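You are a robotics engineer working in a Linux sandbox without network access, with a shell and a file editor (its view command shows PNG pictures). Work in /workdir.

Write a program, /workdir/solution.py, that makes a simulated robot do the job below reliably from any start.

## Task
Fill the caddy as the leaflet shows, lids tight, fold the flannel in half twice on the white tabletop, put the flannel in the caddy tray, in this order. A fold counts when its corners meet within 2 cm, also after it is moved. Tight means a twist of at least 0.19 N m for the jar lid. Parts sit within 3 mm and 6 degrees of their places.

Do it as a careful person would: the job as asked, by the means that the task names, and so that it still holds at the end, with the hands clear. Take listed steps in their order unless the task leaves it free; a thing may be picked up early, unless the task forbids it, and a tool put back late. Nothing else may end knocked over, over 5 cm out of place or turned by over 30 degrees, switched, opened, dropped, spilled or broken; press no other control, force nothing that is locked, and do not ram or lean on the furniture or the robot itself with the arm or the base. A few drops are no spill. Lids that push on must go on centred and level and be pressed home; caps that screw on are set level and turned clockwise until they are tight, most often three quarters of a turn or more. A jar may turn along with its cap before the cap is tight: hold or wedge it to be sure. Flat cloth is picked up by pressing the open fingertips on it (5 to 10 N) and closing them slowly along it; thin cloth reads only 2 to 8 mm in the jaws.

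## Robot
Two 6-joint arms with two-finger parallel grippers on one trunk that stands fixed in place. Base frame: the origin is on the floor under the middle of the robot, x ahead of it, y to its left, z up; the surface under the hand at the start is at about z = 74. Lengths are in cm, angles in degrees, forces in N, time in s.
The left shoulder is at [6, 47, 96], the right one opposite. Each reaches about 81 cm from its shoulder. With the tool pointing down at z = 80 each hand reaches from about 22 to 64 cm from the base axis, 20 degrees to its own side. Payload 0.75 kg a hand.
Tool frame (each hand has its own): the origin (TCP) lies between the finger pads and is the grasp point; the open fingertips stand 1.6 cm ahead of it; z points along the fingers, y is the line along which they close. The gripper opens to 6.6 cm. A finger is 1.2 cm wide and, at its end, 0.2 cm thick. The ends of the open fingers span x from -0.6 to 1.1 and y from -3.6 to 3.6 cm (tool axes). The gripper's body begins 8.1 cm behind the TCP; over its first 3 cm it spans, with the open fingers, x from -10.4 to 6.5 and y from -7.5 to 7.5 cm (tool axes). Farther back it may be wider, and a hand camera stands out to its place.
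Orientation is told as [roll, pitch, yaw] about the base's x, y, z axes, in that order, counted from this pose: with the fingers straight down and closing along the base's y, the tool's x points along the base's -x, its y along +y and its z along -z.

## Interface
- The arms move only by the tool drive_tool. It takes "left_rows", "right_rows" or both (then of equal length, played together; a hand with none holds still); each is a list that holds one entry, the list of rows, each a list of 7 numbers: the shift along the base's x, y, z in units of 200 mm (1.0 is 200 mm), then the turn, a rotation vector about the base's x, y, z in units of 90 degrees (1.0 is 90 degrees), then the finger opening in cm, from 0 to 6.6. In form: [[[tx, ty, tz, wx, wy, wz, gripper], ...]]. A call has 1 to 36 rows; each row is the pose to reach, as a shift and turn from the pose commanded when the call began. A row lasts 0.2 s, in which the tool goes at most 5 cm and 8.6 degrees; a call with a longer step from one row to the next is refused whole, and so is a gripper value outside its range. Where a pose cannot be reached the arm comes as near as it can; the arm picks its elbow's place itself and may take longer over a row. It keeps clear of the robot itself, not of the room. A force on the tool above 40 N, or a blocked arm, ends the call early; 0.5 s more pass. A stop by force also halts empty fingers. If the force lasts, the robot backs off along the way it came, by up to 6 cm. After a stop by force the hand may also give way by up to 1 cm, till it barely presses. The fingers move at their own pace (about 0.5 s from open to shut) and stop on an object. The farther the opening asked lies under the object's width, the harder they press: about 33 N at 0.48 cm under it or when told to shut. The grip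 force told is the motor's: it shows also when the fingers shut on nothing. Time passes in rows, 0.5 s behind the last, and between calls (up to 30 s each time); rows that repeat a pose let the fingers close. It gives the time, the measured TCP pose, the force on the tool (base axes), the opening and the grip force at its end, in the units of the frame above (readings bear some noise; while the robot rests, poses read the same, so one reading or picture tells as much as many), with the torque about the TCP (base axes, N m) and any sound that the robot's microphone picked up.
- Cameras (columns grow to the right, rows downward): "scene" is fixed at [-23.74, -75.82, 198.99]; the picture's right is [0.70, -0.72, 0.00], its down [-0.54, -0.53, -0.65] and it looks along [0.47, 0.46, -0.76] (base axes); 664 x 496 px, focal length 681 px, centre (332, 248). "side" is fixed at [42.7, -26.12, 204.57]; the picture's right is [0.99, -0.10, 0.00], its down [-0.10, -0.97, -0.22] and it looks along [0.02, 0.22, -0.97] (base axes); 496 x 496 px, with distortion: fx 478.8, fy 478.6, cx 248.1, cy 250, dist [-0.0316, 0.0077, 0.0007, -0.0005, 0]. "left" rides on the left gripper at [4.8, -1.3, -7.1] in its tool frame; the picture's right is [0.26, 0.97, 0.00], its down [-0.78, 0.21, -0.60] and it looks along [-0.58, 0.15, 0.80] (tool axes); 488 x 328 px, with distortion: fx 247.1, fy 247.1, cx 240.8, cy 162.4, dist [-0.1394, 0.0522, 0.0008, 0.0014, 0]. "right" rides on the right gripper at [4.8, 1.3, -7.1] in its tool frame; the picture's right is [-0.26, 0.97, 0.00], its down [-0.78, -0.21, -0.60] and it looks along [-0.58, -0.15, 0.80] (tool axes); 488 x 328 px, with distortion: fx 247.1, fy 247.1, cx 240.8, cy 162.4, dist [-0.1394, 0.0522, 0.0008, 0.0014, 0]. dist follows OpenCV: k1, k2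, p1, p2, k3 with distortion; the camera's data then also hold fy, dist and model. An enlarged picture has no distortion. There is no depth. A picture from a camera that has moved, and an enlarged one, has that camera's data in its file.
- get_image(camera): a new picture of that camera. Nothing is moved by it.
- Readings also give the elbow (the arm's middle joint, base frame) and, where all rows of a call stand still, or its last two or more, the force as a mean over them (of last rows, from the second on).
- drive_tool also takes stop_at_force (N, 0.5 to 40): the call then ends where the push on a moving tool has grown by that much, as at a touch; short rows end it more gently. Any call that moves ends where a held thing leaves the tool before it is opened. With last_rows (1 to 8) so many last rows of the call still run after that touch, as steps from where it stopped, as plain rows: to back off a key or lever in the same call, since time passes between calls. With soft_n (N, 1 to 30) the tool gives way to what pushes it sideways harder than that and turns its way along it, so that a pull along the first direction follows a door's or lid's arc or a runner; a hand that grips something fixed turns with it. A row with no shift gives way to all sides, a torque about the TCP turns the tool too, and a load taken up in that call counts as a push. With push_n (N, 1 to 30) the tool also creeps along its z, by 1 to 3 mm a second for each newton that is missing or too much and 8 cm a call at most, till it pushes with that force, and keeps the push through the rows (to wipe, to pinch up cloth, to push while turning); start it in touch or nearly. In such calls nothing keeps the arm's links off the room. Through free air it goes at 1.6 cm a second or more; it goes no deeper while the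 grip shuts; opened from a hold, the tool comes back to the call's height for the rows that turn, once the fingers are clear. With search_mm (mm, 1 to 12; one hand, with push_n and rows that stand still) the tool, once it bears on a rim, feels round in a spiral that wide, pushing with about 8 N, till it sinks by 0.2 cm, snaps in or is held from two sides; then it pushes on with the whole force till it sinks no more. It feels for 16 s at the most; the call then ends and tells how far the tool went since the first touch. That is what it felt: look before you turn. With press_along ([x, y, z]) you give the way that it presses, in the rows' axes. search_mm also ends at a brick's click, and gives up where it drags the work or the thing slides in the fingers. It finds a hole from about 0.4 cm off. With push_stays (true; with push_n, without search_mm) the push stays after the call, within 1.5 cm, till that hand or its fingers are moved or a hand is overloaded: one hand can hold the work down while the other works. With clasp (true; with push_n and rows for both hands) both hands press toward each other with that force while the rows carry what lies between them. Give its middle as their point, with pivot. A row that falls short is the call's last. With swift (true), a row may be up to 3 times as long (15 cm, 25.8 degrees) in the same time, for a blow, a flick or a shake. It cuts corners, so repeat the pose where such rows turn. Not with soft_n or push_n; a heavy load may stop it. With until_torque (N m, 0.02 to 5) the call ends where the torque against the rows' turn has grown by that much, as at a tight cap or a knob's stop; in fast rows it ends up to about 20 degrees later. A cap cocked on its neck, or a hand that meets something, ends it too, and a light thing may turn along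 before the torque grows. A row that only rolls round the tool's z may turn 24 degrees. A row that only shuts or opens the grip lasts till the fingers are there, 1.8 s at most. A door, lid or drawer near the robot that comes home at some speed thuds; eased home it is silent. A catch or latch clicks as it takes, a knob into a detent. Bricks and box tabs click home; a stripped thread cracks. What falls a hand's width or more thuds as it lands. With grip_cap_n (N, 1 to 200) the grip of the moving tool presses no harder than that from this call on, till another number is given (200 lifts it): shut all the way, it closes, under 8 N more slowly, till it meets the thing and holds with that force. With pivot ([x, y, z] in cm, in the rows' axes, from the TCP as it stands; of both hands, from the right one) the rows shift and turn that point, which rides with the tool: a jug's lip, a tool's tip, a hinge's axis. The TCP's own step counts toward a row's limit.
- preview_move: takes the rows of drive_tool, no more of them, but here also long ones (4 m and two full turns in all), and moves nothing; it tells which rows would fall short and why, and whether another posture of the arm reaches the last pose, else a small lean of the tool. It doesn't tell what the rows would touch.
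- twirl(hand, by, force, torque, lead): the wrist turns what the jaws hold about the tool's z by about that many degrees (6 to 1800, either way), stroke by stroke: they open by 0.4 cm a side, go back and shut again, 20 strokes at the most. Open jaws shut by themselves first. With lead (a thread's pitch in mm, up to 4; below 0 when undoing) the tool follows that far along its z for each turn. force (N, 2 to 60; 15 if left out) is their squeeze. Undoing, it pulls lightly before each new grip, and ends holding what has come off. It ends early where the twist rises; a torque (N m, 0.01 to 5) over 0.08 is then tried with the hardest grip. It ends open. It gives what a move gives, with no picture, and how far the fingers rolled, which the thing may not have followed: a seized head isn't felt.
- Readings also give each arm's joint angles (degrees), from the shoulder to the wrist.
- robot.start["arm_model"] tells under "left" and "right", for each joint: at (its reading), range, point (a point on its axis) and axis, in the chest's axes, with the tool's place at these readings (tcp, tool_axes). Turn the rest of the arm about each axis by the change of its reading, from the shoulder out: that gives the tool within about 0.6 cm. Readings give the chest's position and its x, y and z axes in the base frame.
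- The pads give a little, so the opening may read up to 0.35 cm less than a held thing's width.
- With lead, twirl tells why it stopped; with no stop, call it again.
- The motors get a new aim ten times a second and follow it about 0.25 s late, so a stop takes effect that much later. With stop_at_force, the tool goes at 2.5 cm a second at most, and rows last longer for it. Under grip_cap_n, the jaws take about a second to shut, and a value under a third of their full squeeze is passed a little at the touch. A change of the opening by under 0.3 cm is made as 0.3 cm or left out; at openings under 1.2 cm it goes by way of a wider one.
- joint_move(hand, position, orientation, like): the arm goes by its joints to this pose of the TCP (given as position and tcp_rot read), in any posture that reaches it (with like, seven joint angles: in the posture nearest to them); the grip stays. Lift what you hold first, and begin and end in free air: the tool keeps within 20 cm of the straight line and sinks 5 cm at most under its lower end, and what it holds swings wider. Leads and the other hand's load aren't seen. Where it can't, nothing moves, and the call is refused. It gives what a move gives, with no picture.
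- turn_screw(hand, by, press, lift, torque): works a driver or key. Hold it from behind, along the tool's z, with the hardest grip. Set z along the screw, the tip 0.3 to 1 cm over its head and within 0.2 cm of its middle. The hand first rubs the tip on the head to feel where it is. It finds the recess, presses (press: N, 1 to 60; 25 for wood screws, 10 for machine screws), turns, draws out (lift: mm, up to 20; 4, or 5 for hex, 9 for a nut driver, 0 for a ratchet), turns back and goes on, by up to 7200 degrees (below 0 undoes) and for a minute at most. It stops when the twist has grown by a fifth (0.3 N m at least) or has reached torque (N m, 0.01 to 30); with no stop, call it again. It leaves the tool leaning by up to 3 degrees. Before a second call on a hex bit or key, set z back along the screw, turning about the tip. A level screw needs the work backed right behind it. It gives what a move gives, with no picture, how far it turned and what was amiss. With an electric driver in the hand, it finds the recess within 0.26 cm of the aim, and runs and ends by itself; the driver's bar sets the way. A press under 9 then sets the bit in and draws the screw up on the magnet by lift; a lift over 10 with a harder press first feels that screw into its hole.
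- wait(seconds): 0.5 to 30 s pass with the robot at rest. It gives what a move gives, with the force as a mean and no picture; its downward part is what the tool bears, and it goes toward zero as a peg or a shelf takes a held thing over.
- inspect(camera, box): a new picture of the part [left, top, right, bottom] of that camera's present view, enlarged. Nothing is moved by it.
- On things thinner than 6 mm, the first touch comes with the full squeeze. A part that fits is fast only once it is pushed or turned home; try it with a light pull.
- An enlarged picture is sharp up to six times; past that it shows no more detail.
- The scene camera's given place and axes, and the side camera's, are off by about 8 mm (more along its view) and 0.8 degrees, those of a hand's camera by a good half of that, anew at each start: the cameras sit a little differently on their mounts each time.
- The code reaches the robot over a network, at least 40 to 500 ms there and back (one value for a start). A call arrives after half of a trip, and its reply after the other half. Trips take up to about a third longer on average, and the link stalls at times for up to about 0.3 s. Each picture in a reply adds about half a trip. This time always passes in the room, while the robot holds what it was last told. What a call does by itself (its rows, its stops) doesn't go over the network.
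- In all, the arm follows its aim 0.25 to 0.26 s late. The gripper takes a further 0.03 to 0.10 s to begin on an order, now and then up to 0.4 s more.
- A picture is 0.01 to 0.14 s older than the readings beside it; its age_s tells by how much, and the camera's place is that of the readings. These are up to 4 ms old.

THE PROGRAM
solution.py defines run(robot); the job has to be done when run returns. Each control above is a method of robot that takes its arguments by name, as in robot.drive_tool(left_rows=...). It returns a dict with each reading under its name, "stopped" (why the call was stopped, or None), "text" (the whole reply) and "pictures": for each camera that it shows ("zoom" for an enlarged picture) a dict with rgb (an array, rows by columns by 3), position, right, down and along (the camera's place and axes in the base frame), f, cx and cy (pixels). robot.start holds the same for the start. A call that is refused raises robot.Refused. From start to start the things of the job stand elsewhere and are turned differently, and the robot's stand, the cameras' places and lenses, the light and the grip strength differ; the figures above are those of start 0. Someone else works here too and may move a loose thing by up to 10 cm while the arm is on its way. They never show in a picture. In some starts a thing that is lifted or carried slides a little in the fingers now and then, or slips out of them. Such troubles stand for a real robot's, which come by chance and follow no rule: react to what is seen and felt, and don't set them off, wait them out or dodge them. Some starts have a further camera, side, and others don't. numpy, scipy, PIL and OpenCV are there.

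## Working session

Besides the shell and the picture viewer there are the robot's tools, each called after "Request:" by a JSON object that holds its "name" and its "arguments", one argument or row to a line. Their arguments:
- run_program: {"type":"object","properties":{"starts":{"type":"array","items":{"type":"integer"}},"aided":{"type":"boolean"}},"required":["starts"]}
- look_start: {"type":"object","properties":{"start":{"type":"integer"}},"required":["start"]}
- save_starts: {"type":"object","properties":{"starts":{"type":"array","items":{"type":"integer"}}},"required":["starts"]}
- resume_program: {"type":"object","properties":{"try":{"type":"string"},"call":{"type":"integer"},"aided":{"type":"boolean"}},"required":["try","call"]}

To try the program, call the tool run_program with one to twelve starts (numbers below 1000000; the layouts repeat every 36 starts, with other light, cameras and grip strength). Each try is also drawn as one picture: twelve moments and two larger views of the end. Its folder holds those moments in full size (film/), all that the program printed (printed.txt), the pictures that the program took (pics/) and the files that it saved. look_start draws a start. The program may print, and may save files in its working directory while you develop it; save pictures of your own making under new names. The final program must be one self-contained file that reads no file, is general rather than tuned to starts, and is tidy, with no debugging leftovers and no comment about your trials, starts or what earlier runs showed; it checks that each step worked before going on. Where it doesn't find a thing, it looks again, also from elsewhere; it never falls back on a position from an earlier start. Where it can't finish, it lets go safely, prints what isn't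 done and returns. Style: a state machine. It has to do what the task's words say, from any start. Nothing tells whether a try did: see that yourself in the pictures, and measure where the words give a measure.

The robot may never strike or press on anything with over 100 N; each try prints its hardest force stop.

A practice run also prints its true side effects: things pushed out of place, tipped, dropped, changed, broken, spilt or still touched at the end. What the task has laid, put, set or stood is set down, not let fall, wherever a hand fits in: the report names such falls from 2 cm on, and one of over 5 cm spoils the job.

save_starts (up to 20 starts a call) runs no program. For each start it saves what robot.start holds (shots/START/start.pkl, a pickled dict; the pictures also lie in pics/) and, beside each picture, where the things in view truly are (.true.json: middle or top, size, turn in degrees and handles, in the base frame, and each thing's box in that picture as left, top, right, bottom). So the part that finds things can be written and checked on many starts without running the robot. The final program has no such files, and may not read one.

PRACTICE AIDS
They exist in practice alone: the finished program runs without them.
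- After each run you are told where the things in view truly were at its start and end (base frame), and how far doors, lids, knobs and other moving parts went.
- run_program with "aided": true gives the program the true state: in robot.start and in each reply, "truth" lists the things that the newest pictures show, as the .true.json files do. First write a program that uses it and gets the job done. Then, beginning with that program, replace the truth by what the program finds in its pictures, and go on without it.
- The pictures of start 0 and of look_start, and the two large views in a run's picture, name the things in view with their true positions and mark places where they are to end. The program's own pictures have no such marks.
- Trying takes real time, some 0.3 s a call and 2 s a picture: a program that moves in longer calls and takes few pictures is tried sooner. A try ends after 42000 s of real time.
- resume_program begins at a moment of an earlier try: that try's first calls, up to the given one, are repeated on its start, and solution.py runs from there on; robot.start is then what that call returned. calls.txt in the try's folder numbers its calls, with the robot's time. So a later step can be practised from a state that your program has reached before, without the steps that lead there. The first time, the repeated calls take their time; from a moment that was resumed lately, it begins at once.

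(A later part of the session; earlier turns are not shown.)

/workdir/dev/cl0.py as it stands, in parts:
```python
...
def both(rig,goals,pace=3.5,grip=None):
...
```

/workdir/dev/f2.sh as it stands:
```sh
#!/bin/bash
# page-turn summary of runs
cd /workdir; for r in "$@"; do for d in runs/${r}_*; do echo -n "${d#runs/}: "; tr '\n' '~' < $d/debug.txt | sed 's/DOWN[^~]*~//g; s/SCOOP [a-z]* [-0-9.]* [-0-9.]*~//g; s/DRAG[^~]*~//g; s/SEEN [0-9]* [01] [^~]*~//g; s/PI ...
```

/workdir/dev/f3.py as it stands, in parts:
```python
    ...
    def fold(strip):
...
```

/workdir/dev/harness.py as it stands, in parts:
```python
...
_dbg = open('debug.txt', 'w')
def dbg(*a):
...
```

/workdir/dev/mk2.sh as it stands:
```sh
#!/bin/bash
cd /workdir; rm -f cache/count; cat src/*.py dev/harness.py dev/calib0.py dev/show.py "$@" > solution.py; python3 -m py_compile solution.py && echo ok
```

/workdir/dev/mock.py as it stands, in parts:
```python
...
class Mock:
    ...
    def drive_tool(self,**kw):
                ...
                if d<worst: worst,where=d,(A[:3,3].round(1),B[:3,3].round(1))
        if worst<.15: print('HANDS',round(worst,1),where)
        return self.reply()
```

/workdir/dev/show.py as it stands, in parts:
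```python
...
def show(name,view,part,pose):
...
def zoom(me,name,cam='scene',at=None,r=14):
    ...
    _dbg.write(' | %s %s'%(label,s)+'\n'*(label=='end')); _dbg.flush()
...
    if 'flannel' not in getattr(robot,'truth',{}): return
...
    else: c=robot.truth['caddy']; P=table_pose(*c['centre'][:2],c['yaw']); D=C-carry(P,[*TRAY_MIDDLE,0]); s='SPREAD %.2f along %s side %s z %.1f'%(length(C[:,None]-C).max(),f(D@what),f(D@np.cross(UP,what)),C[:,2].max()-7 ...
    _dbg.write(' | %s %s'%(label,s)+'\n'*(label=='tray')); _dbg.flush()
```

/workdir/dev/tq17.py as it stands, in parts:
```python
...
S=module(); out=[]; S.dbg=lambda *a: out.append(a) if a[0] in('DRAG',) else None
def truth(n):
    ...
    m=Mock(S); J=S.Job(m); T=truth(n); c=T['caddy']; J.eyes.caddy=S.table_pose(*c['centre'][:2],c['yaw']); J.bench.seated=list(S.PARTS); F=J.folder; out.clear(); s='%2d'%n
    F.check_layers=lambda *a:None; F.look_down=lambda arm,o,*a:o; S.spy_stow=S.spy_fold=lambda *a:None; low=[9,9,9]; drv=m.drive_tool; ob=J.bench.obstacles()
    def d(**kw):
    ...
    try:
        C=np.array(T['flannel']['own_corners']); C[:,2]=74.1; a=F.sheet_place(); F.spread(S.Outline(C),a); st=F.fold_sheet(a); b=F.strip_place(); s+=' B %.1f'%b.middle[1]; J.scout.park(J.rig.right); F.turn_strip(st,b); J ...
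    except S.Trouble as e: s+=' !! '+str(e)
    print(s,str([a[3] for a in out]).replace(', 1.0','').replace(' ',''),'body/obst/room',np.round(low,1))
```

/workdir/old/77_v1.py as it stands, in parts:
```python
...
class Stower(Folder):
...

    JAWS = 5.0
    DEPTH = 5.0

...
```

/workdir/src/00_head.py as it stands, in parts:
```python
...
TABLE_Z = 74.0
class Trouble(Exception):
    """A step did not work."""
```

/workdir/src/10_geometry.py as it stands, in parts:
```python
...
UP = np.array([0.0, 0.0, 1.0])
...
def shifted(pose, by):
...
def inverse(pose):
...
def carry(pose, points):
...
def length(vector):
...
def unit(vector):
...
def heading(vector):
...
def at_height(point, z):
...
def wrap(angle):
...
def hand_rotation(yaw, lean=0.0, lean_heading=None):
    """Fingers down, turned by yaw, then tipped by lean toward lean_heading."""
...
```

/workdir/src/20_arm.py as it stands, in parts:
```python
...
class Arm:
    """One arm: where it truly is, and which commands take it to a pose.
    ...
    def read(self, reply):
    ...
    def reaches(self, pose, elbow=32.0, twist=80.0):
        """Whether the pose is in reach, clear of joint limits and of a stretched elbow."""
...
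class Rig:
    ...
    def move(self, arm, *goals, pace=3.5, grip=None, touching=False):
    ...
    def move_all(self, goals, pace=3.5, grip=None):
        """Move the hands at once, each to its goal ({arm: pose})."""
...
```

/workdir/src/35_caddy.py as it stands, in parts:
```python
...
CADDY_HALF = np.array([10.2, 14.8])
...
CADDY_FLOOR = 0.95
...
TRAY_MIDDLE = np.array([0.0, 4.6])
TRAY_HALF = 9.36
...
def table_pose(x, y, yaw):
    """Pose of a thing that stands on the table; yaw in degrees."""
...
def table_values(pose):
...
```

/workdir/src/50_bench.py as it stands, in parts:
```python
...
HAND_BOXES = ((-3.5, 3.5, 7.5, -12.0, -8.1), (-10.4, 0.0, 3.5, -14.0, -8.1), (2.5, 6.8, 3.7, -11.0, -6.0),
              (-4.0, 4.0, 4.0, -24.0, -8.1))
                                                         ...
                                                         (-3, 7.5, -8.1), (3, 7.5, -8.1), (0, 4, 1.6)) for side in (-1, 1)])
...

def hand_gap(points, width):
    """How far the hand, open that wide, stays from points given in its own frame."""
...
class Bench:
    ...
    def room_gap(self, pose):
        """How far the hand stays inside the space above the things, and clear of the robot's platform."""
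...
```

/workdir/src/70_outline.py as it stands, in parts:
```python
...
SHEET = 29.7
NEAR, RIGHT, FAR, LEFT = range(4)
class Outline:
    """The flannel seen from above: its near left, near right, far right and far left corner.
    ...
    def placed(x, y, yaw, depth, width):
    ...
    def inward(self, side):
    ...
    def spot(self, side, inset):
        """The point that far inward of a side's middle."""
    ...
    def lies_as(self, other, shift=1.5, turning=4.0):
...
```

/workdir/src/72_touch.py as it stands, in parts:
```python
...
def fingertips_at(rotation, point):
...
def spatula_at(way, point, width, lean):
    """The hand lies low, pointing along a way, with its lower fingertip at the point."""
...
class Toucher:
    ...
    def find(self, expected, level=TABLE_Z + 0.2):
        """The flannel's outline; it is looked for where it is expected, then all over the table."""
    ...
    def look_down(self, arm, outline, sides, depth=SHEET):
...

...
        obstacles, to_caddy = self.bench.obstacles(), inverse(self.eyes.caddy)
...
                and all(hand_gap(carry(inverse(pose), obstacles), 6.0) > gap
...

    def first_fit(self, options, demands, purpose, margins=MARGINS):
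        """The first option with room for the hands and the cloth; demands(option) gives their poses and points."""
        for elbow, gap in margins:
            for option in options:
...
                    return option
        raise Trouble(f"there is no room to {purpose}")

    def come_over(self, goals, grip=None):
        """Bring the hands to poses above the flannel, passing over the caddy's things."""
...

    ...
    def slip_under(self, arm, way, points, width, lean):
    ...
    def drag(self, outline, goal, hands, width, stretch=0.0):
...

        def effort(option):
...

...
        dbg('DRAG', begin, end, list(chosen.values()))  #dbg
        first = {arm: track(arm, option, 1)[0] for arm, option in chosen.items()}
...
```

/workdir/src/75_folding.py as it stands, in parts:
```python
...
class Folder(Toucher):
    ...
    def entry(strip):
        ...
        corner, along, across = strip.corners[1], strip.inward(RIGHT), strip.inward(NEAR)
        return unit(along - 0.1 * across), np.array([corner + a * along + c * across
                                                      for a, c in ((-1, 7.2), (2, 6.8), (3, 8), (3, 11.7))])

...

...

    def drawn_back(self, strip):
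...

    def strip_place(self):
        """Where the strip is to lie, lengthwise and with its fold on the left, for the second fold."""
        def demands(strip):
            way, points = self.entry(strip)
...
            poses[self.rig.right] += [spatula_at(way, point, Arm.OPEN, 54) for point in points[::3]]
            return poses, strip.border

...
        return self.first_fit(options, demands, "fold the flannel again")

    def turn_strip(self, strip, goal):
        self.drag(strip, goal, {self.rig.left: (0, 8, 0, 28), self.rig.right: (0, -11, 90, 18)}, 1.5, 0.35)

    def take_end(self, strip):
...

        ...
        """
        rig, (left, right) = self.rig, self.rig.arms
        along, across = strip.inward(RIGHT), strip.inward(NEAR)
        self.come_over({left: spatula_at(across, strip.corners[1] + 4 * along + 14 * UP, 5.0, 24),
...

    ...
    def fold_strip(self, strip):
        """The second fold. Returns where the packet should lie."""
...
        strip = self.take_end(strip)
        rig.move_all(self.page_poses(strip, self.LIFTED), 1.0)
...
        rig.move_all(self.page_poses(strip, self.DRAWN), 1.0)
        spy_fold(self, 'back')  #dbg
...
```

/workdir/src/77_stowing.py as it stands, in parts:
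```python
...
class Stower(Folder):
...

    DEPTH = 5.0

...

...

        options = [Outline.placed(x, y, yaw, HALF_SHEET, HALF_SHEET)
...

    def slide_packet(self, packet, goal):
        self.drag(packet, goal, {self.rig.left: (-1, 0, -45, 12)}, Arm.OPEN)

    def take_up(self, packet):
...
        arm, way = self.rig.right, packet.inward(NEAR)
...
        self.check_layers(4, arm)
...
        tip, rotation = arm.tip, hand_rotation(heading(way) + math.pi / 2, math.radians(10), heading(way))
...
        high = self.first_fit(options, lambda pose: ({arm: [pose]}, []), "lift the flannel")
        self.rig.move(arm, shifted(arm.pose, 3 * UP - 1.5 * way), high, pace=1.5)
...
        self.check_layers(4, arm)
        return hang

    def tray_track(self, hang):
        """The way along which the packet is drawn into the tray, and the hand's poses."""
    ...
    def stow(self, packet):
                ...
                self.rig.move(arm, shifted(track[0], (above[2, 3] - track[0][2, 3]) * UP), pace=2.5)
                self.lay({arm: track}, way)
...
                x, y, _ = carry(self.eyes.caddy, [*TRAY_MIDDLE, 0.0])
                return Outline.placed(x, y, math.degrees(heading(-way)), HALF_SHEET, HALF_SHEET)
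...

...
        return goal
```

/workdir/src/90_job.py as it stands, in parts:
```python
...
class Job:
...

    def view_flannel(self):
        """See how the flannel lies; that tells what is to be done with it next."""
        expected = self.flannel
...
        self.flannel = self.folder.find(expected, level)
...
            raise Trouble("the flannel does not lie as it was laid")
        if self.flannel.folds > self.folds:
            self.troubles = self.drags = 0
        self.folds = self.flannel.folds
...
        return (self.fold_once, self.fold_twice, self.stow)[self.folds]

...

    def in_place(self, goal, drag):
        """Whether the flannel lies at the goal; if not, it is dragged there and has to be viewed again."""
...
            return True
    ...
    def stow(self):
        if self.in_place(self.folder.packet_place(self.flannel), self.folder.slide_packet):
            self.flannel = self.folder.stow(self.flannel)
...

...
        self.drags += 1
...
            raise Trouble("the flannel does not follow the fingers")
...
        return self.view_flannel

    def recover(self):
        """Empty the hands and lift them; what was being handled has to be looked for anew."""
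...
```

Request:
{"name": "resume_program", "arguments": {
  "try": "083_start3",
  "call": 480,
  "aided": true
}}

```text
start 3: the program ran to its end; ended at 824 s after 54 calls; force stops 0; side effects: none; picture: runs/101_start3/film.png
truly, at the start (base frame, cm): caddy middle [41.8, -29.3, 75.5], turned -23.0 degrees; soaking jar middle [48.2, 29.2, 76.8], turned -158.0 degrees; ring sieve middle [60.0, 41.0, 76.3], turned 7.0 degrees; silver wash bottle middle [27.0, 12.1, 78.5], turned 128.0 degrees; eye loupe middle [34.7, 34.4, 76.2], turned -81.0 degrees; ring brush middle [29.8, 41.8, 78.5], turned -53.0 degrees; jar lid middle [46.7, 53.1, 74.7], turned 41.0 degrees; bottle cap middle [40.8, 40.8, 75.0], turned 143.0 degrees; flannel middle [50.0, 5.5, 74.2], its own corners [[34.7, 19.3, 74.1], [35.7, -9.2, 74.3], [65.3, -8.5, 74.1], [64.4, 20.2, 74.1]], 97% lying open; white tabletop top [56.2, 7.5, 74.0], turned -90.0 degrees; caddy tray top [43.5, -25.0, 74.8], turned -23.0 degrees
truly, at the end (base frame, cm): caddy middle [41.8, -29.3, 75.5], turned -23.0 degrees; soaking jar middle [31.9, -36.0, 77.6], turned -48.0 degrees; silver wash bottle middle [37.9, -40.6, 79.3], turned 38.0 degrees; eye loupe middle [44.0, -43.3, 77.0], turned -83.0 degrees; ring brush middle [42.8, -37.3, 79.4], turned 84.0 degrees; jar lid middle [31.9, -36.0, 80.0], turned 73.0 degrees; bottle cap middle [37.9, -40.6, 83.4], turned 147.0 degrees; flannel middle [45.3, 2.3, 74.4], its own corners [[52.8, -3.3, 74.1], [53.6, -3.2, 74.6], [53.9, -2.9, 74.4], [53.0, -3.7, 74.3]], 26% lying open; white tabletop top [56.2, 7.5, 74.0], turned -90.0 degrees; caddy tray top [43.6, -25.1, 74.8], turned -23.0 degrees
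```

```bash
cd /workdir && dev/f2.sh 100 101;  dev/pm.sh 230 3 '100_start0/back.jpg' '100_start0/laid.jpg' '100_start0/end.jpg' '101_start3/back.jpg' '101_start3/laid.jpg' '101_start3/end.jpg'
```

```text
100_start0:  F2 | grip 0.25 Q 0.1 -0.5 | ramp 0.24 Q -0.4 1.1 | clamp 0.24 Q-tip -2.9 -2.2 2.4 d 0.2 -0.4 0.1 | back E 50.4 -3.1 | seen err 0.3 -0.3 yaw 5 | laid Q-tip 0.2 -1.6 3.0 Emoved 1.1 0.6 | end SPREAD 0.73 Q-E 0.0 0.2 0.4 Emoved 1.9 -0.1 SEEN 50 2 [44.2 2.1 11.3] [15.2 14.3 14.8 15.1] [1. 0.9 0.8 1. ] true spread 0.73 [ 0.4 0.3 0. 0.2 0.3 -0.3] 

101_start3:  F2 | grip 0.26 Q -0.3 0.1 | ramp 0.23 Q -0.7 1.7 | clamp 0.23 Q-tip -2.5 -2.2 2.6 d 0.0 -0.2 0.3 | back E 51.5 -3.2 | seen err -0.3 0.5 yaw 8 | laid Q-tip 0.7 -1.8 3.2 Emoved 0.5 0.8 | end SPREAD 1.21 Q-E 0.9 0.5 0.3 Emoved 1.5 -0.2 SEEN 50 2 [45.5 2.6 13.2] [15.5 15.1 14.3 14.8] [1. 0.4 0.5 0.9] true spread 1.21 [ 0.4 0.2 -0.8 0.1 -0.7 -0.3] SEEN 54 2 [45.5 2.5 10.7] [15.4 14.9 14.8 14.9] [1. 1. 1. 1.] true spread 1.21 [ 0.4 0.2 -0.8 0.1 -0.7 -0.4] 
```

View /workdir/view/m.png

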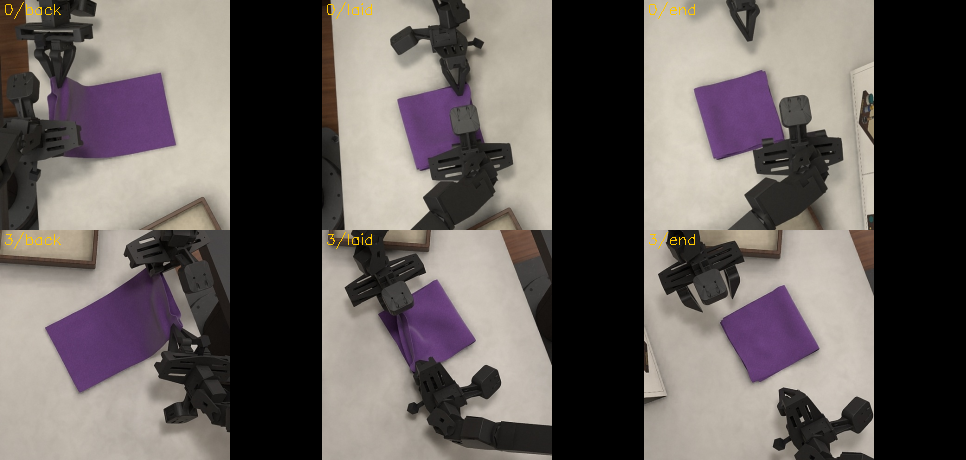

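```bash
cd /workdir
grep -n "TRAY_\|CADDY_[A-Z]* *=" src/35_caddy.py | head; grep -n "PLATFORM" src/*.py | cut -c1-140; cat dev/exp36.py
python3 - <<'E'
s=open('src/50_bench.py').read()
s=s.replace("PLATFORM_EDGE, PLATFORM_TOP = 17.5, 84.0","""HAND_SKIN = np.array([point for low, high, half, back, front in HAND_BOXES for point in itertools.product(
    np.linspace(low, high, 4), np.linspace(-half, half, 5), np.linspace(back, front, 4))])
PLATFORM_EDGE, PLATFORM_TOP = 18.5, 84.0""")
open('src/50_bench.py','w').write(s)

s=open('src/72_touch.py').read()
a=s.index("    def first_fit"); b=s.index("    def come_over")
s=s[:a]+'''    def fits(self, poses, cloth, elbow, gap):
        """Whether the hands reach their poses ({arm: poses}), and they and the cloth's points keep clear of things."""
        obstacles, to_caddy = self.bench.obstacles(), inverse(self.eyes.caddy)
        return (all((np.abs(carry(to_caddy, point)[:2]) - CADDY_HALF).max() > gap / 2 for point in cloth)
                and all(arm.reaches(pose, elbow, 125.0) for arm in poses for pose in poses[arm])
                and all(hand_gap(carry(inverse(pose), obstacles), 6.0) > gap
                        and self.bench.room_gap(pose) > -4 * (pose[0, 3] > 45) for arm in poses for pose in poses[arm]))

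    def first_fit(self, options, demands, purpose, margins=MARGINS):
        """The first option with room for the hands and the cloth; demands(option) gives their poses and points."""
        for elbow, gap in margins:
            for option in options:
                if self.fits(*demands(option), elbow, gap):
                    return option
        raise Trouble(f"there is no room to {purpose}")

'''+s[b:]
a=s.index("        options = sorted(itertools.product((0, -45"); b=s.index("        dbg('DRAG'")
s=s[:a]+'''        def effort(option):
            return abs(option[0]) / 30 + option[1] / 10 + 6 * (1 - option[2])

        options = list(itertools.product((0, -25, 25, -50, 50, -90, 90), (0, 10, 20, 30), (1.0, 0.65)))
        tracks = [{option: track(arm, option, 5) for option in options} for arm in hands]
        usable = [[option for option in options if self.fits({arm: some[option]}, [], *self.MARGINS[-1])]
                  for arm, some in zip(hands, tracks)]
        choices = ([some[option] for some, option in zip(tracks, choice)] + [choice] for choice in
                   sorted(itertools.product(*usable), key=lambda choice: sum(map(effort, choice))))
        choices = [choice for choice in itertools.islice(choices, 400) if len(hands) == 1 or all(
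            hand_gap(carry(inverse(one) @ other, HAND_SKIN), width) > 1.0 for one, other in zip(*choice[:2]))]
        chosen = dict(zip(hands, self.first_fit(choices, lambda choice: (dict(zip(hands, choice)), []),
                                                "drag the flannel")[-1]))
'''+s[b:]
open('src/72_touch.py','w').write(s)

s=open('src/75_folding.py').read()
s=s.replace("    FAR_END = 51.0\n","").replace("unit(along - 0.18 * across)","unit(along - 0.1 * across)")
a=s.index("    def drawn_back"); b=s.index("    def turn_strip")
s=s[:a]+'''    def page_demands(self, strip):
        turning = [self.page_poses(strip, knot) for knot in (*self.RISING, *self.SINKING)]
        turning.append({arm: shifted(pose, 4 * AHEAD + 1.5 * ASIDE) for arm, pose in turning[-1].items()})
        return {arm: [both[arm] for both in turning] for arm in self.rig.arms}

    def drawn_back(self, strip):
        """The places to which the strip may be drawn back, so that both hands reach its far end."""
        return [Outline(strip.corners + (strip.spot(LEFT, 0.0)[0] - x) * strip.inward(LEFT)) for x in (51, 49.5, 48)]

    def strip_place(self):
        """Where the strip is to lie, lengthwise and with its fold on the left, for the second fold."""
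        def demands(strip):
            way, points = self.entry(strip)
            poses = self.page_demands(self.drawn_back(strip)[-1])
            poses[self.rig.right] += [spatula_at(way, point, Arm.OPEN, 54) for point in points[::3]]
            return poses, strip.border

        options = [Outline.placed(48.8, y, -90, HALF_SHEET, SHEET) for y in self.LINES - 1]
        return self.first_fit(options, demands, "fold the flannel again")

'''+s[b:]
s=s.replace('''        strip = self.take_end(strip)
        rig.move_all(self.page_poses(strip, self.LIFTED), 1.0)
        strip = self.drawn_back(strip)
''','''        strip = self.take_end(strip)
        rig.move_all(self.page_poses(strip, self.LIFTED), 1.0)
        strip = self.first_fit(self.drawn_back(strip), lambda option: (self.page_demands(option), []),
                               "turn the flannel's end over", ((42, -1.0), (30, -1.0), (12, -3.0)))
''').replace('''        rig, (left, right) = self.rig, self.rig.arms
        strip = self.take_end''','''        rig, right = self.rig, self.rig.right
        strip = self.take_end''')
open('src/75_folding.py','w').write(s)

s=open('src/77_stowing.py').read()
a=s.index("    JAWS = 5.0"); b=s.index("    def tray_track")
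s=s[:a]+'''    DEPTH = 5.0

    def scoop_way(self, packet):
        return packet.inward(NEAR), np.array([packet.spot(NEAR, depth) for depth in (-1.3, self.DEPTH)])

    def packet_place(self, packet):
        """Where the packet is to lie for the right hand to get under it; it is left where it is if that will do."""
        def demands(option):
            way, points = self.scoop_way(option)
            return {self.rig.right: [spatula_at(way, point, 5.0, 58) for point in points]}, option.border

        options = [Outline.placed(x, y, yaw, HALF_SHEET, HALF_SHEET)
                   for y in self.LINES + 2 for x, yaw in ((47, 5), (49, 15), (48, 25))]
        return self.first_fit([packet] + options, demands, "take up the flannel")

    def slide_packet(self, packet, goal):
        self.drag(packet, goal, {self.rig.left: (-1, 0, -45, 12)}, Arm.OPEN)

    def take_up(self, packet):
        """Take the packet by its fold and lift it till it hangs; returns how far it hangs below the fingertips."""
        arm, way = self.rig.right, packet.inward(NEAR)
        self.come_over({arm: spatula_at(way, packet.spot(NEAR, 1.0) + 14 * UP, 5.0, 24)}, 5.0)
        packet = self.look_down(arm, packet, (NEAR, RIGHT, FAR))
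        way, points = self.scoop_way(packet)
        self.slip_under(arm, way, points, 5.0, 58)
        spy_stow(self, 'scoop', packet)  #dbg
        self.check_layers(4, arm)
        hang = packet.depth - self.DEPTH + 0.7
        tip, rotation = arm.tip, hand_rotation(heading(way) + math.pi / 2, math.radians(10), heading(way))
        options = [fingertips_at(rotation, at_height(tip, TABLE_Z + hang + 7) - 7 * way - aside * ASIDE)
                   for aside in range(3, 24, 3)]
        high = self.first_fit(options, lambda pose: ({arm: [pose]}, []), "lift the flannel")
        self.rig.move(arm, shifted(arm.pose, 3 * UP - 1.5 * way), high, pace=1.5)
        spy_stow(self, 'hang', hang)  #dbg
        self.check_layers(4, arm)
        return hang

'''+s[b:]
s=s.replace("                self.lay({arm: track}, way)\n","                self.lay({arm: track}, way)\n                spy_stow(self, 'tray', way)  #dbg\n")
s+='''
    def tuck_in(self, packet):
        """Slide a packet that lies partly on the tray's rim to the tray's middle. Returns where it should lie."""
        caddy = self.eyes.caddy
        yaw = heading(packet.forward)
        yaw -= wrap(4 * (yaw - heading(caddy[:3, 0]))) / 4
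        goal = Outline.placed(*carry(caddy, [*TRAY_MIDDLE, 0.0])[:2], math.degrees(yaw), HALF_SHEET, HALF_SHEET)
        lead = 3.0 * unit(carry(inverse(packet.pose), goal.middle))
        self.drag(packet, goal, {self.rig.right: (*lead[:2], math.degrees(heading(lead)) % 180 - 90, 0)}, Arm.OPEN)
        return goal
'''
open('src/77_stowing.py','w').write(s)

s=open('src/90_job.py').read()
s=s.replace("if self.drags and self.flannel.lies_as(goal, 1.5 * self.drags, 4.0 * self.drags):","if goal is self.flannel or self.drags and self.flannel.lies_as(goal, 1.5 * self.drags, 4.0 * self.drags):").replace("self.folder.packet_place()","self.folder.packet_place(self.flannel)")
a=s.index("    def view_flannel"); b=s.index("    def in_place")
s=s[:a]+'''    def view_flannel(self):
        """See how the flannel lies; that tells what is to be done with it next."""
        expected = self.flannel
        level = TABLE_Z + 0.1 + 0.15 * expected.folds + CADDY_FLOOR * self.in_tray(expected.middle)
        self.flannel = self.folder.find(expected, level)
        if self.flannel.folds < expected.folds:
            raise Trouble("the flannel does not lie as it was laid")
        if self.flannel.folds > self.folds:
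            self.troubles = self.drags = 0
        self.folds = self.flannel.folds
        if self.folds == 2 and self.in_tray(self.flannel.middle):
            return self.finish if self.in_tray(self.flannel.corners) else self.tuck_in
        return (self.fold_once, self.fold_twice, self.stow)[self.folds]

    def in_tray(self, points):
        return bool(np.abs(carry(inverse(self.eyes.caddy), points)[..., :2] - TRAY_MIDDLE).max() < TRAY_HALF + 0.3)

'''+s[b:]
s=s.replace('''    def recover(self):''','''    def tuck_in(self):
        self.drags += 1
        if self.drags > self.TRIES:
            raise Trouble("the flannel does not follow the fingers")
        self.flannel = self.folder.tuck_in(self.flannel)
        return self.view_flannel

    def recover(self):''')
open('src/90_job.py','w').write(s)
open('dev/show.py','a').write('''def spy_stow(me,label,what):
    robot=me.rig.robot; R=me.rig.right
    if 'flannel' not in getattr(robot,'truth',{}): return
    zoom(me,label,'right') if label=='scoop' else zoom(me,label,at=R.tip*[1,1,0]+[0,0,78],r=18)
    C=np.array(robot.truth['flannel']['own_corners'])[me._o if hasattr(me,'_o') else range(4)]; f=lambda v:' '.join('%.1f'%x for x in v)
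    if label=='scoop': s='%.2f pushed %.1f'%(R.width,(C.mean(0)-what.spot(FAR,0))@what.inward(NEAR))
    elif label=='hang': s='%.1f true %s'%(what,f(R.tip[2]-C[:,2]))
    else: c=robot.truth['caddy']; P=table_pose(*c['centre'][:2],c['yaw']); D=C-carry(P,[*TRAY_MIDDLE,0]); s='SPREAD %.2f along %s side %s z %.1f'%(length(C[:,None]-C).max(),f(D@what),f(D@np.cross(UP,what)),C[:,2].max()-74)
    _dbg.write(' | %s %s'%(label,s)+'\\n'*(label=='tray')); _dbg.flush()
''')
s=open('dev/tq17.py').read().replace("F.fold_strip(b)","p=F.fold_strip(b); s+=' E %.1f'%(p.middle[0]+7.4); p=S.Outline.placed(p.middle[0]+1,p.middle[1]+1,8,14.85,14.85); g=F.packet_place(p); s+=' P %s'%('stay' if g is p else S.table_values(g.pose).round()); g is p or F.slide_packet(p,g); F.tray_track(F.take_up(g))").replace("S.spy_fold=lambda","S.spy_stow=S.spy_fold=lambda").replace("a=F.sheet_place(); st=S.Outline.placed(a.middle[0]-6.3,a.middle[1],0,14.85,29.7);","C=np.array(T['flannel']['own_corners']); C[:,2]=74.1; a=F.sheet_place(); F.spread(S.Outline(C),a); st=F.fold_sheet(a);").replace("[a[3] for a in out]","str([a[3] for a in out]).replace(', 1.0','').replace(' ','')")
open('dev/tq17.py','w').write(s)
s=open('dev/mock.py').read().replace("if worst<.8:","if worst<.15:"); open('dev/mock.py','w').write(s)
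E
dev/mk2.sh dev/exp36.py && time python3 dev/tq17.py | cut -c1-150 | awk '/^(HANDS|REACH)/{n++; if(n<=2)print; next}{n=0; print}'
```

```text
4:CADDY_HALF = np.array([10.2, 14.8])
5:CADDY_TOP = 2.96
7:CADDY_FLOOR = 0.95
9:TRAY_MIDDLE = np.array([0.0, 4.6])
10:TRAY_HALF = 9.36
42:    rim, normals = rectangle(TRAY_HALF, 28 * dense)
43:    hollows = [(TRAY_MIDDLE, rim, -normals, "light", lambda d: np.abs(d).max(1) < TRAY_HALF - 0.15)]
86:        off_tray = np.abs(local - TRAY_MIDDLE).max(-1) - TRAY_HALF
90:        on_deck = local[..., 1] < TRAY_MIDDLE[1] - TRAY_HALF
src/50_bench.py:13:PLATFORM_EDGE, PLATFORM_TOP = 17.5, 84.0
src/50_bench.py:61:                   np.maximum(x - PLATFORM_EDGE, z - PLATFORM_TOP).min())
def main(robot):
    robot=Logged(robot); job=Job(robot); cached_calibration(robot,job.rig,job.eyes,job.scout); job.calibrated=True; job.run()
    job.scout.park(job.rig.right); job.eyes.look('scene'); tell(robot,job.eyes,*NAME.values())
ok
HANDS 0.0 (array([37.5,  5.9, 82.1]), array([37. ,  1.7, 77.8]))
 0 B 1.0 E 51.0 P stay [[(0,0),(0,0)],[(50,10),(0,0)]] body/obst/room [-1.7  1.1 -0.7]
HANDS 0.0 (array([37.6,  4.9, 82.2]), array([37. ,  0.8, 78.7]))
 1 B 0.0 E 51.0 P stay [[(0,0),(0,0)],[(50,10),(90,10)]] body/obst/room [-0.8  1.4 -0.7]
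HANDS 0.0 (array([37.6,  9.9, 82. ]), array([37. ,  5.7, 77.7]))
 2 B 5.0 E 49.5 P stay [[(0,0),(0,0)],[(25,0),(0,0)]] body/obst/room [-2.   0.8 -1.9]
HANDS 0.0 (array([37.6,  8.9, 82. ]), array([37. ,  4.7, 77.8]))
 3 B 4.0 E 49.5 P stay [[(0,0),(0,0)],[(25,0),(0,0)]] body/obst/room [-1.9  1.1 -1.9]
HANDS 0.0 (array([37.6,  4.9, 82.2]), array([37. ,  0.7, 77.7]))
 4 B 0.0 E 51.0 P stay [[(0,0),(0,0)],[(50,10),(0,0)]] body/obst/room [-1.8  1.5 -0.7]
HANDS 0.0 (array([37.6,  9.9, 82. ]), array([37. ,  5.7, 77.9]))
 5 B 5.0 E 49.5 P stay [[(0,0),(0,0,0.65)],[(25,0),(25,0)]] body/obst/room [-1.9  1.4 -1.8]
HANDS 0.0 (array([37.6,  9.9, 82. ]), array([37. ,  5.7, 77.6]))
 6 B 5.0 E 49.5 P stay [[(0,0),(0,0,0.65)],[(25,0),(0,0)]] body/obst/room [-2.2  1.  -1.9]
HANDS 0.0 (array([37.6,  7.9, 82.1]), array([37. ,  3.7, 77.8]))
 7 B 3.0 E 51.0 P stay [[(0,0),(0,0)],[(25,0),(0,0)]] body/obst/room [-1.9  1.2 -1.9]
HANDS 0.0 (array([37.6,  7.9, 82.1]), array([37. ,  3.7, 77.8]))
 8 B 3.0 E 51.0 P stay [[(0,0),(0,0)],[(25,0),(0,0)]] body/obst/room [-1.9  1.1 -1.9]
HANDS 0.0 (array([37.5,  4.8, 82.2]), array([37. ,  0.7, 77.8]))
 9 B 0.0 E 51.0 P stay [[(0,0),(0,0)],[(50,10),(0,0)]] body/obst/room [-1.7  1.1 -0.7]
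HANDS 0.0 (array([37.6,  5.9, 82.1]), array([37. ,  1.7, 77.8]))
10 B 1.0 E 51.0 P stay [[(0,0),(0,0)],[(50,10),(0,0)]] body/obst/room [-1.8  1.1 -0.7]
HANDS 0.0 (array([37.5,  4.8, 82.2]), array([37. ,  0.7, 77.9]))
11 B 0.0 E 51.0 P stay [[(0,0),(0,0)],[(50,10),(0,0)]] body/obst/room [-1.7  1.5 -0.7]
HANDS 0.0 (array([37.6,  9.9, 82. ]), array([37. ,  5.7, 77.8]))
12 B 5.0 E 49.5 P stay [[(0,0),(0,0)],[(25,0),(0,0)]] body/obst/room [-2.   1.5 -1.9]
HANDS 0.0 (array([37.6,  5.9, 82.1]), array([37. ,  1.7, 77.8]))
13 B 1.0 E 51.0 P stay [[(0,0),(0,0)],[(50,10),(0,0)]] body/obst/room [-1.7  0.9 -0.7]
14 !! there is no room to fold the flannel again [[(0,0),(0,0,0.65)]] body/obst/room [ 2.7  1.2 -0.7]
HANDS 0.0 (array([37.5,  4.8, 82.2]), array([37. ,  0.7, 77.9]))
15 B 0.0 E 51.0 P stay [[(0,0),(0,0)],[(50,10),(0,0)]] body/obst/room [-1.7  1.2 -0.7]
HANDS 0.0 (array([37.5,  4.8, 82.2]), array([37. ,  0.7, 77.9]))
16 B 0.0 E 51.0 P stay [[(0,0),(0,0)],[(50,10),(0,0)]] body/obst/room [-1.7  1.4 -0.7]
HANDS 0.0 (array([37.5,  4.8, 82.2]), array([37. ,  0.7, 77.9]))
17 B 0.0 E 51.0 P stay [[(0,0),(0,0)],[(50,10),(0,0)]] body/obst/room [-1.6  1.5 -0.7]
HANDS 0.0 (array([37.5,  4.8, 82.2]), array([37. ,  0.7, 77.9]))
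18 B 0.0 E 51.0 P stay [[(0,0),(0,0)],[(50,10),(0,0)]] body/obst/room [-1.6  1.4 -0.7]
HANDS 0.0 (array([37.6,  5.9, 82.1]), array([37. ,  1.7, 77.7]))
19 B 1.0 E 51.0 P stay [[(0,0),(0,0)],[(50,10),(0,0)]] body/obst/room [-1.9  1.1 -0.7]
HANDS 0.0 (array([37.5,  4.8, 82.2]), array([37. ,  0.7, 77.8]))
20 B 0.0 E 51.0 P stay [[(0,0),(0,0)],[(50,10),(0,0)]] body/obst/room [-1.7  1.2 -0.7]
HANDS 0.0 (array([37.6,  8.9, 82. ]), array([37. ,  4.7, 77.8]))
21 B 4.0 E 49.5 P stay [[(0,0),(0,0)],[(25,0),(0,0)]] body/obst/room [-1.9  1.1 -1.9]
HANDS 0.0 (array([37.6,  8.9, 82. ]), array([37. ,  4.7, 77.8]))
22 B 4.0 E 49.5 P stay [[(0,0),(0,0)],[(25,0),(0,0)]] body/obst/room [-1.9  1.4 -1.9]
HANDS 0.0 (array([37.6,  6.9, 82.1]), array([37. ,  2.7, 77.6]))
23 B 2.0 E 51.0 P stay [[(0,0),(0,0,0.65)],[(50,0),(0,0)]] body/obst/room [-2.   1.6 -0.7]
HANDS 0.0 (array([37.6, 10.9, 82. ]), array([37. ,  6.7, 77.8]))
24 B 6.0 E 48.0 P [47.  3.  5.] [[(0,0),(-90,0,0.65)],[(25,0),(25,10,0.65)],[(0,0)]] body/obst/room [-2.   1.  -1.8]
HANDS 0.0 (array([37.5,  4.8, 82.2]), array([37. ,  0.7, 77.8]))
25 B 0.0 E 51.0 P stay [[(0,0),(0,0)],[(50,10),(0,0)]] body/obst/room [-1.7  1.3 -0.7]
HANDS 0.0 (array([37.5,  4.8, 82.2]), array([37. ,  0.7, 77.8]))
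26 B 0.0 E 51.0 P stay [[(0,0),(0,0)],[(50,10),(0,0)]] body/obst/room [-1.7  1.4 -0.7]
27 B 0.0 E 51.0 P stay [[(0,0),(0,0,0.65)],[(50,10),(-25,0)]] body/obst/room [-2.2  1.5 -0.7]
HANDS 0.0 (array([37.6,  7.9, 82.1]), array([37. ,  3.7, 77.6]))
28 B 3.0 E 51.0 P stay [[(0,0),(0,0,0.65)],[(25,0),(0,0)]] body/obst/room [-2.   1.  -1.9]
HANDS 0.0 (array([37.6,  6.9, 82.1]), array([37. ,  2.7, 77.6]))
29 B 2.0 E 51.0 P stay [[(0,0),(50,0)],[(50,0),(0,0)]] body/obst/room [-2.   0.9 -0.7]
HANDS 0.0 (array([37.6,  6.9, 82.1]), array([37. ,  2.7, 77.7]))
30 B 2.0 E 51.0 P stay [[(0,0),(0,0,0.65)],[(50,0),(0,0)]] body/obst/room [-1.9  1.3 -0.7]
HANDS 0.0 (array([37.6,  6.9, 82.1]), array([37. ,  2.7, 77.8]))
31 B 2.0 E 51.0 P stay [[(0,0),(0,0)],[(50,0),(0,0)]] body/obst/room [-1.8  1.4 -0.7]
HANDS 0.0 (array([37.6,  8.9, 82. ]), array([37. ,  4.7, 77.8]))
32 B 4.0 E 49.5 P stay [[(0,0),(0,0)],[(25,0),(0,0)]] body/obst/room [-1.9  0.7 -1.9]
HANDS 0.0 (array([37.5,  4.8, 82.2]), array([37. ,  0.7, 77.8]))
33 B 0.0 E 51.0 P stay [[(0,0),(0,0)],[(50,10),(0,0)]] body/obst/room [-1.7  1.1 -0.7]
HANDS 0.0 (array([37.6,  7.9, 82.1]), array([37. ,  3.7, 77.5]))
34 B 3.0 E 51.0 P stay [[(0,0),(50,0)],[(25,0),(0,0)]] body/obst/room [-2.2  1.3 -1.9]
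HANDS 0.0 (array([37.6,  7.9, 82.1]), array([36.7,  3.9, 77.4]))
35 B 3.0 E 51.0 P stay [[(0,0),(50,0,0.65)],[(25,0),(90,0)]] body/obst/room [-0.7  1.2 -1.8]
real	0m45.350s
user	0m44.443s
sys	0m0.234s
```

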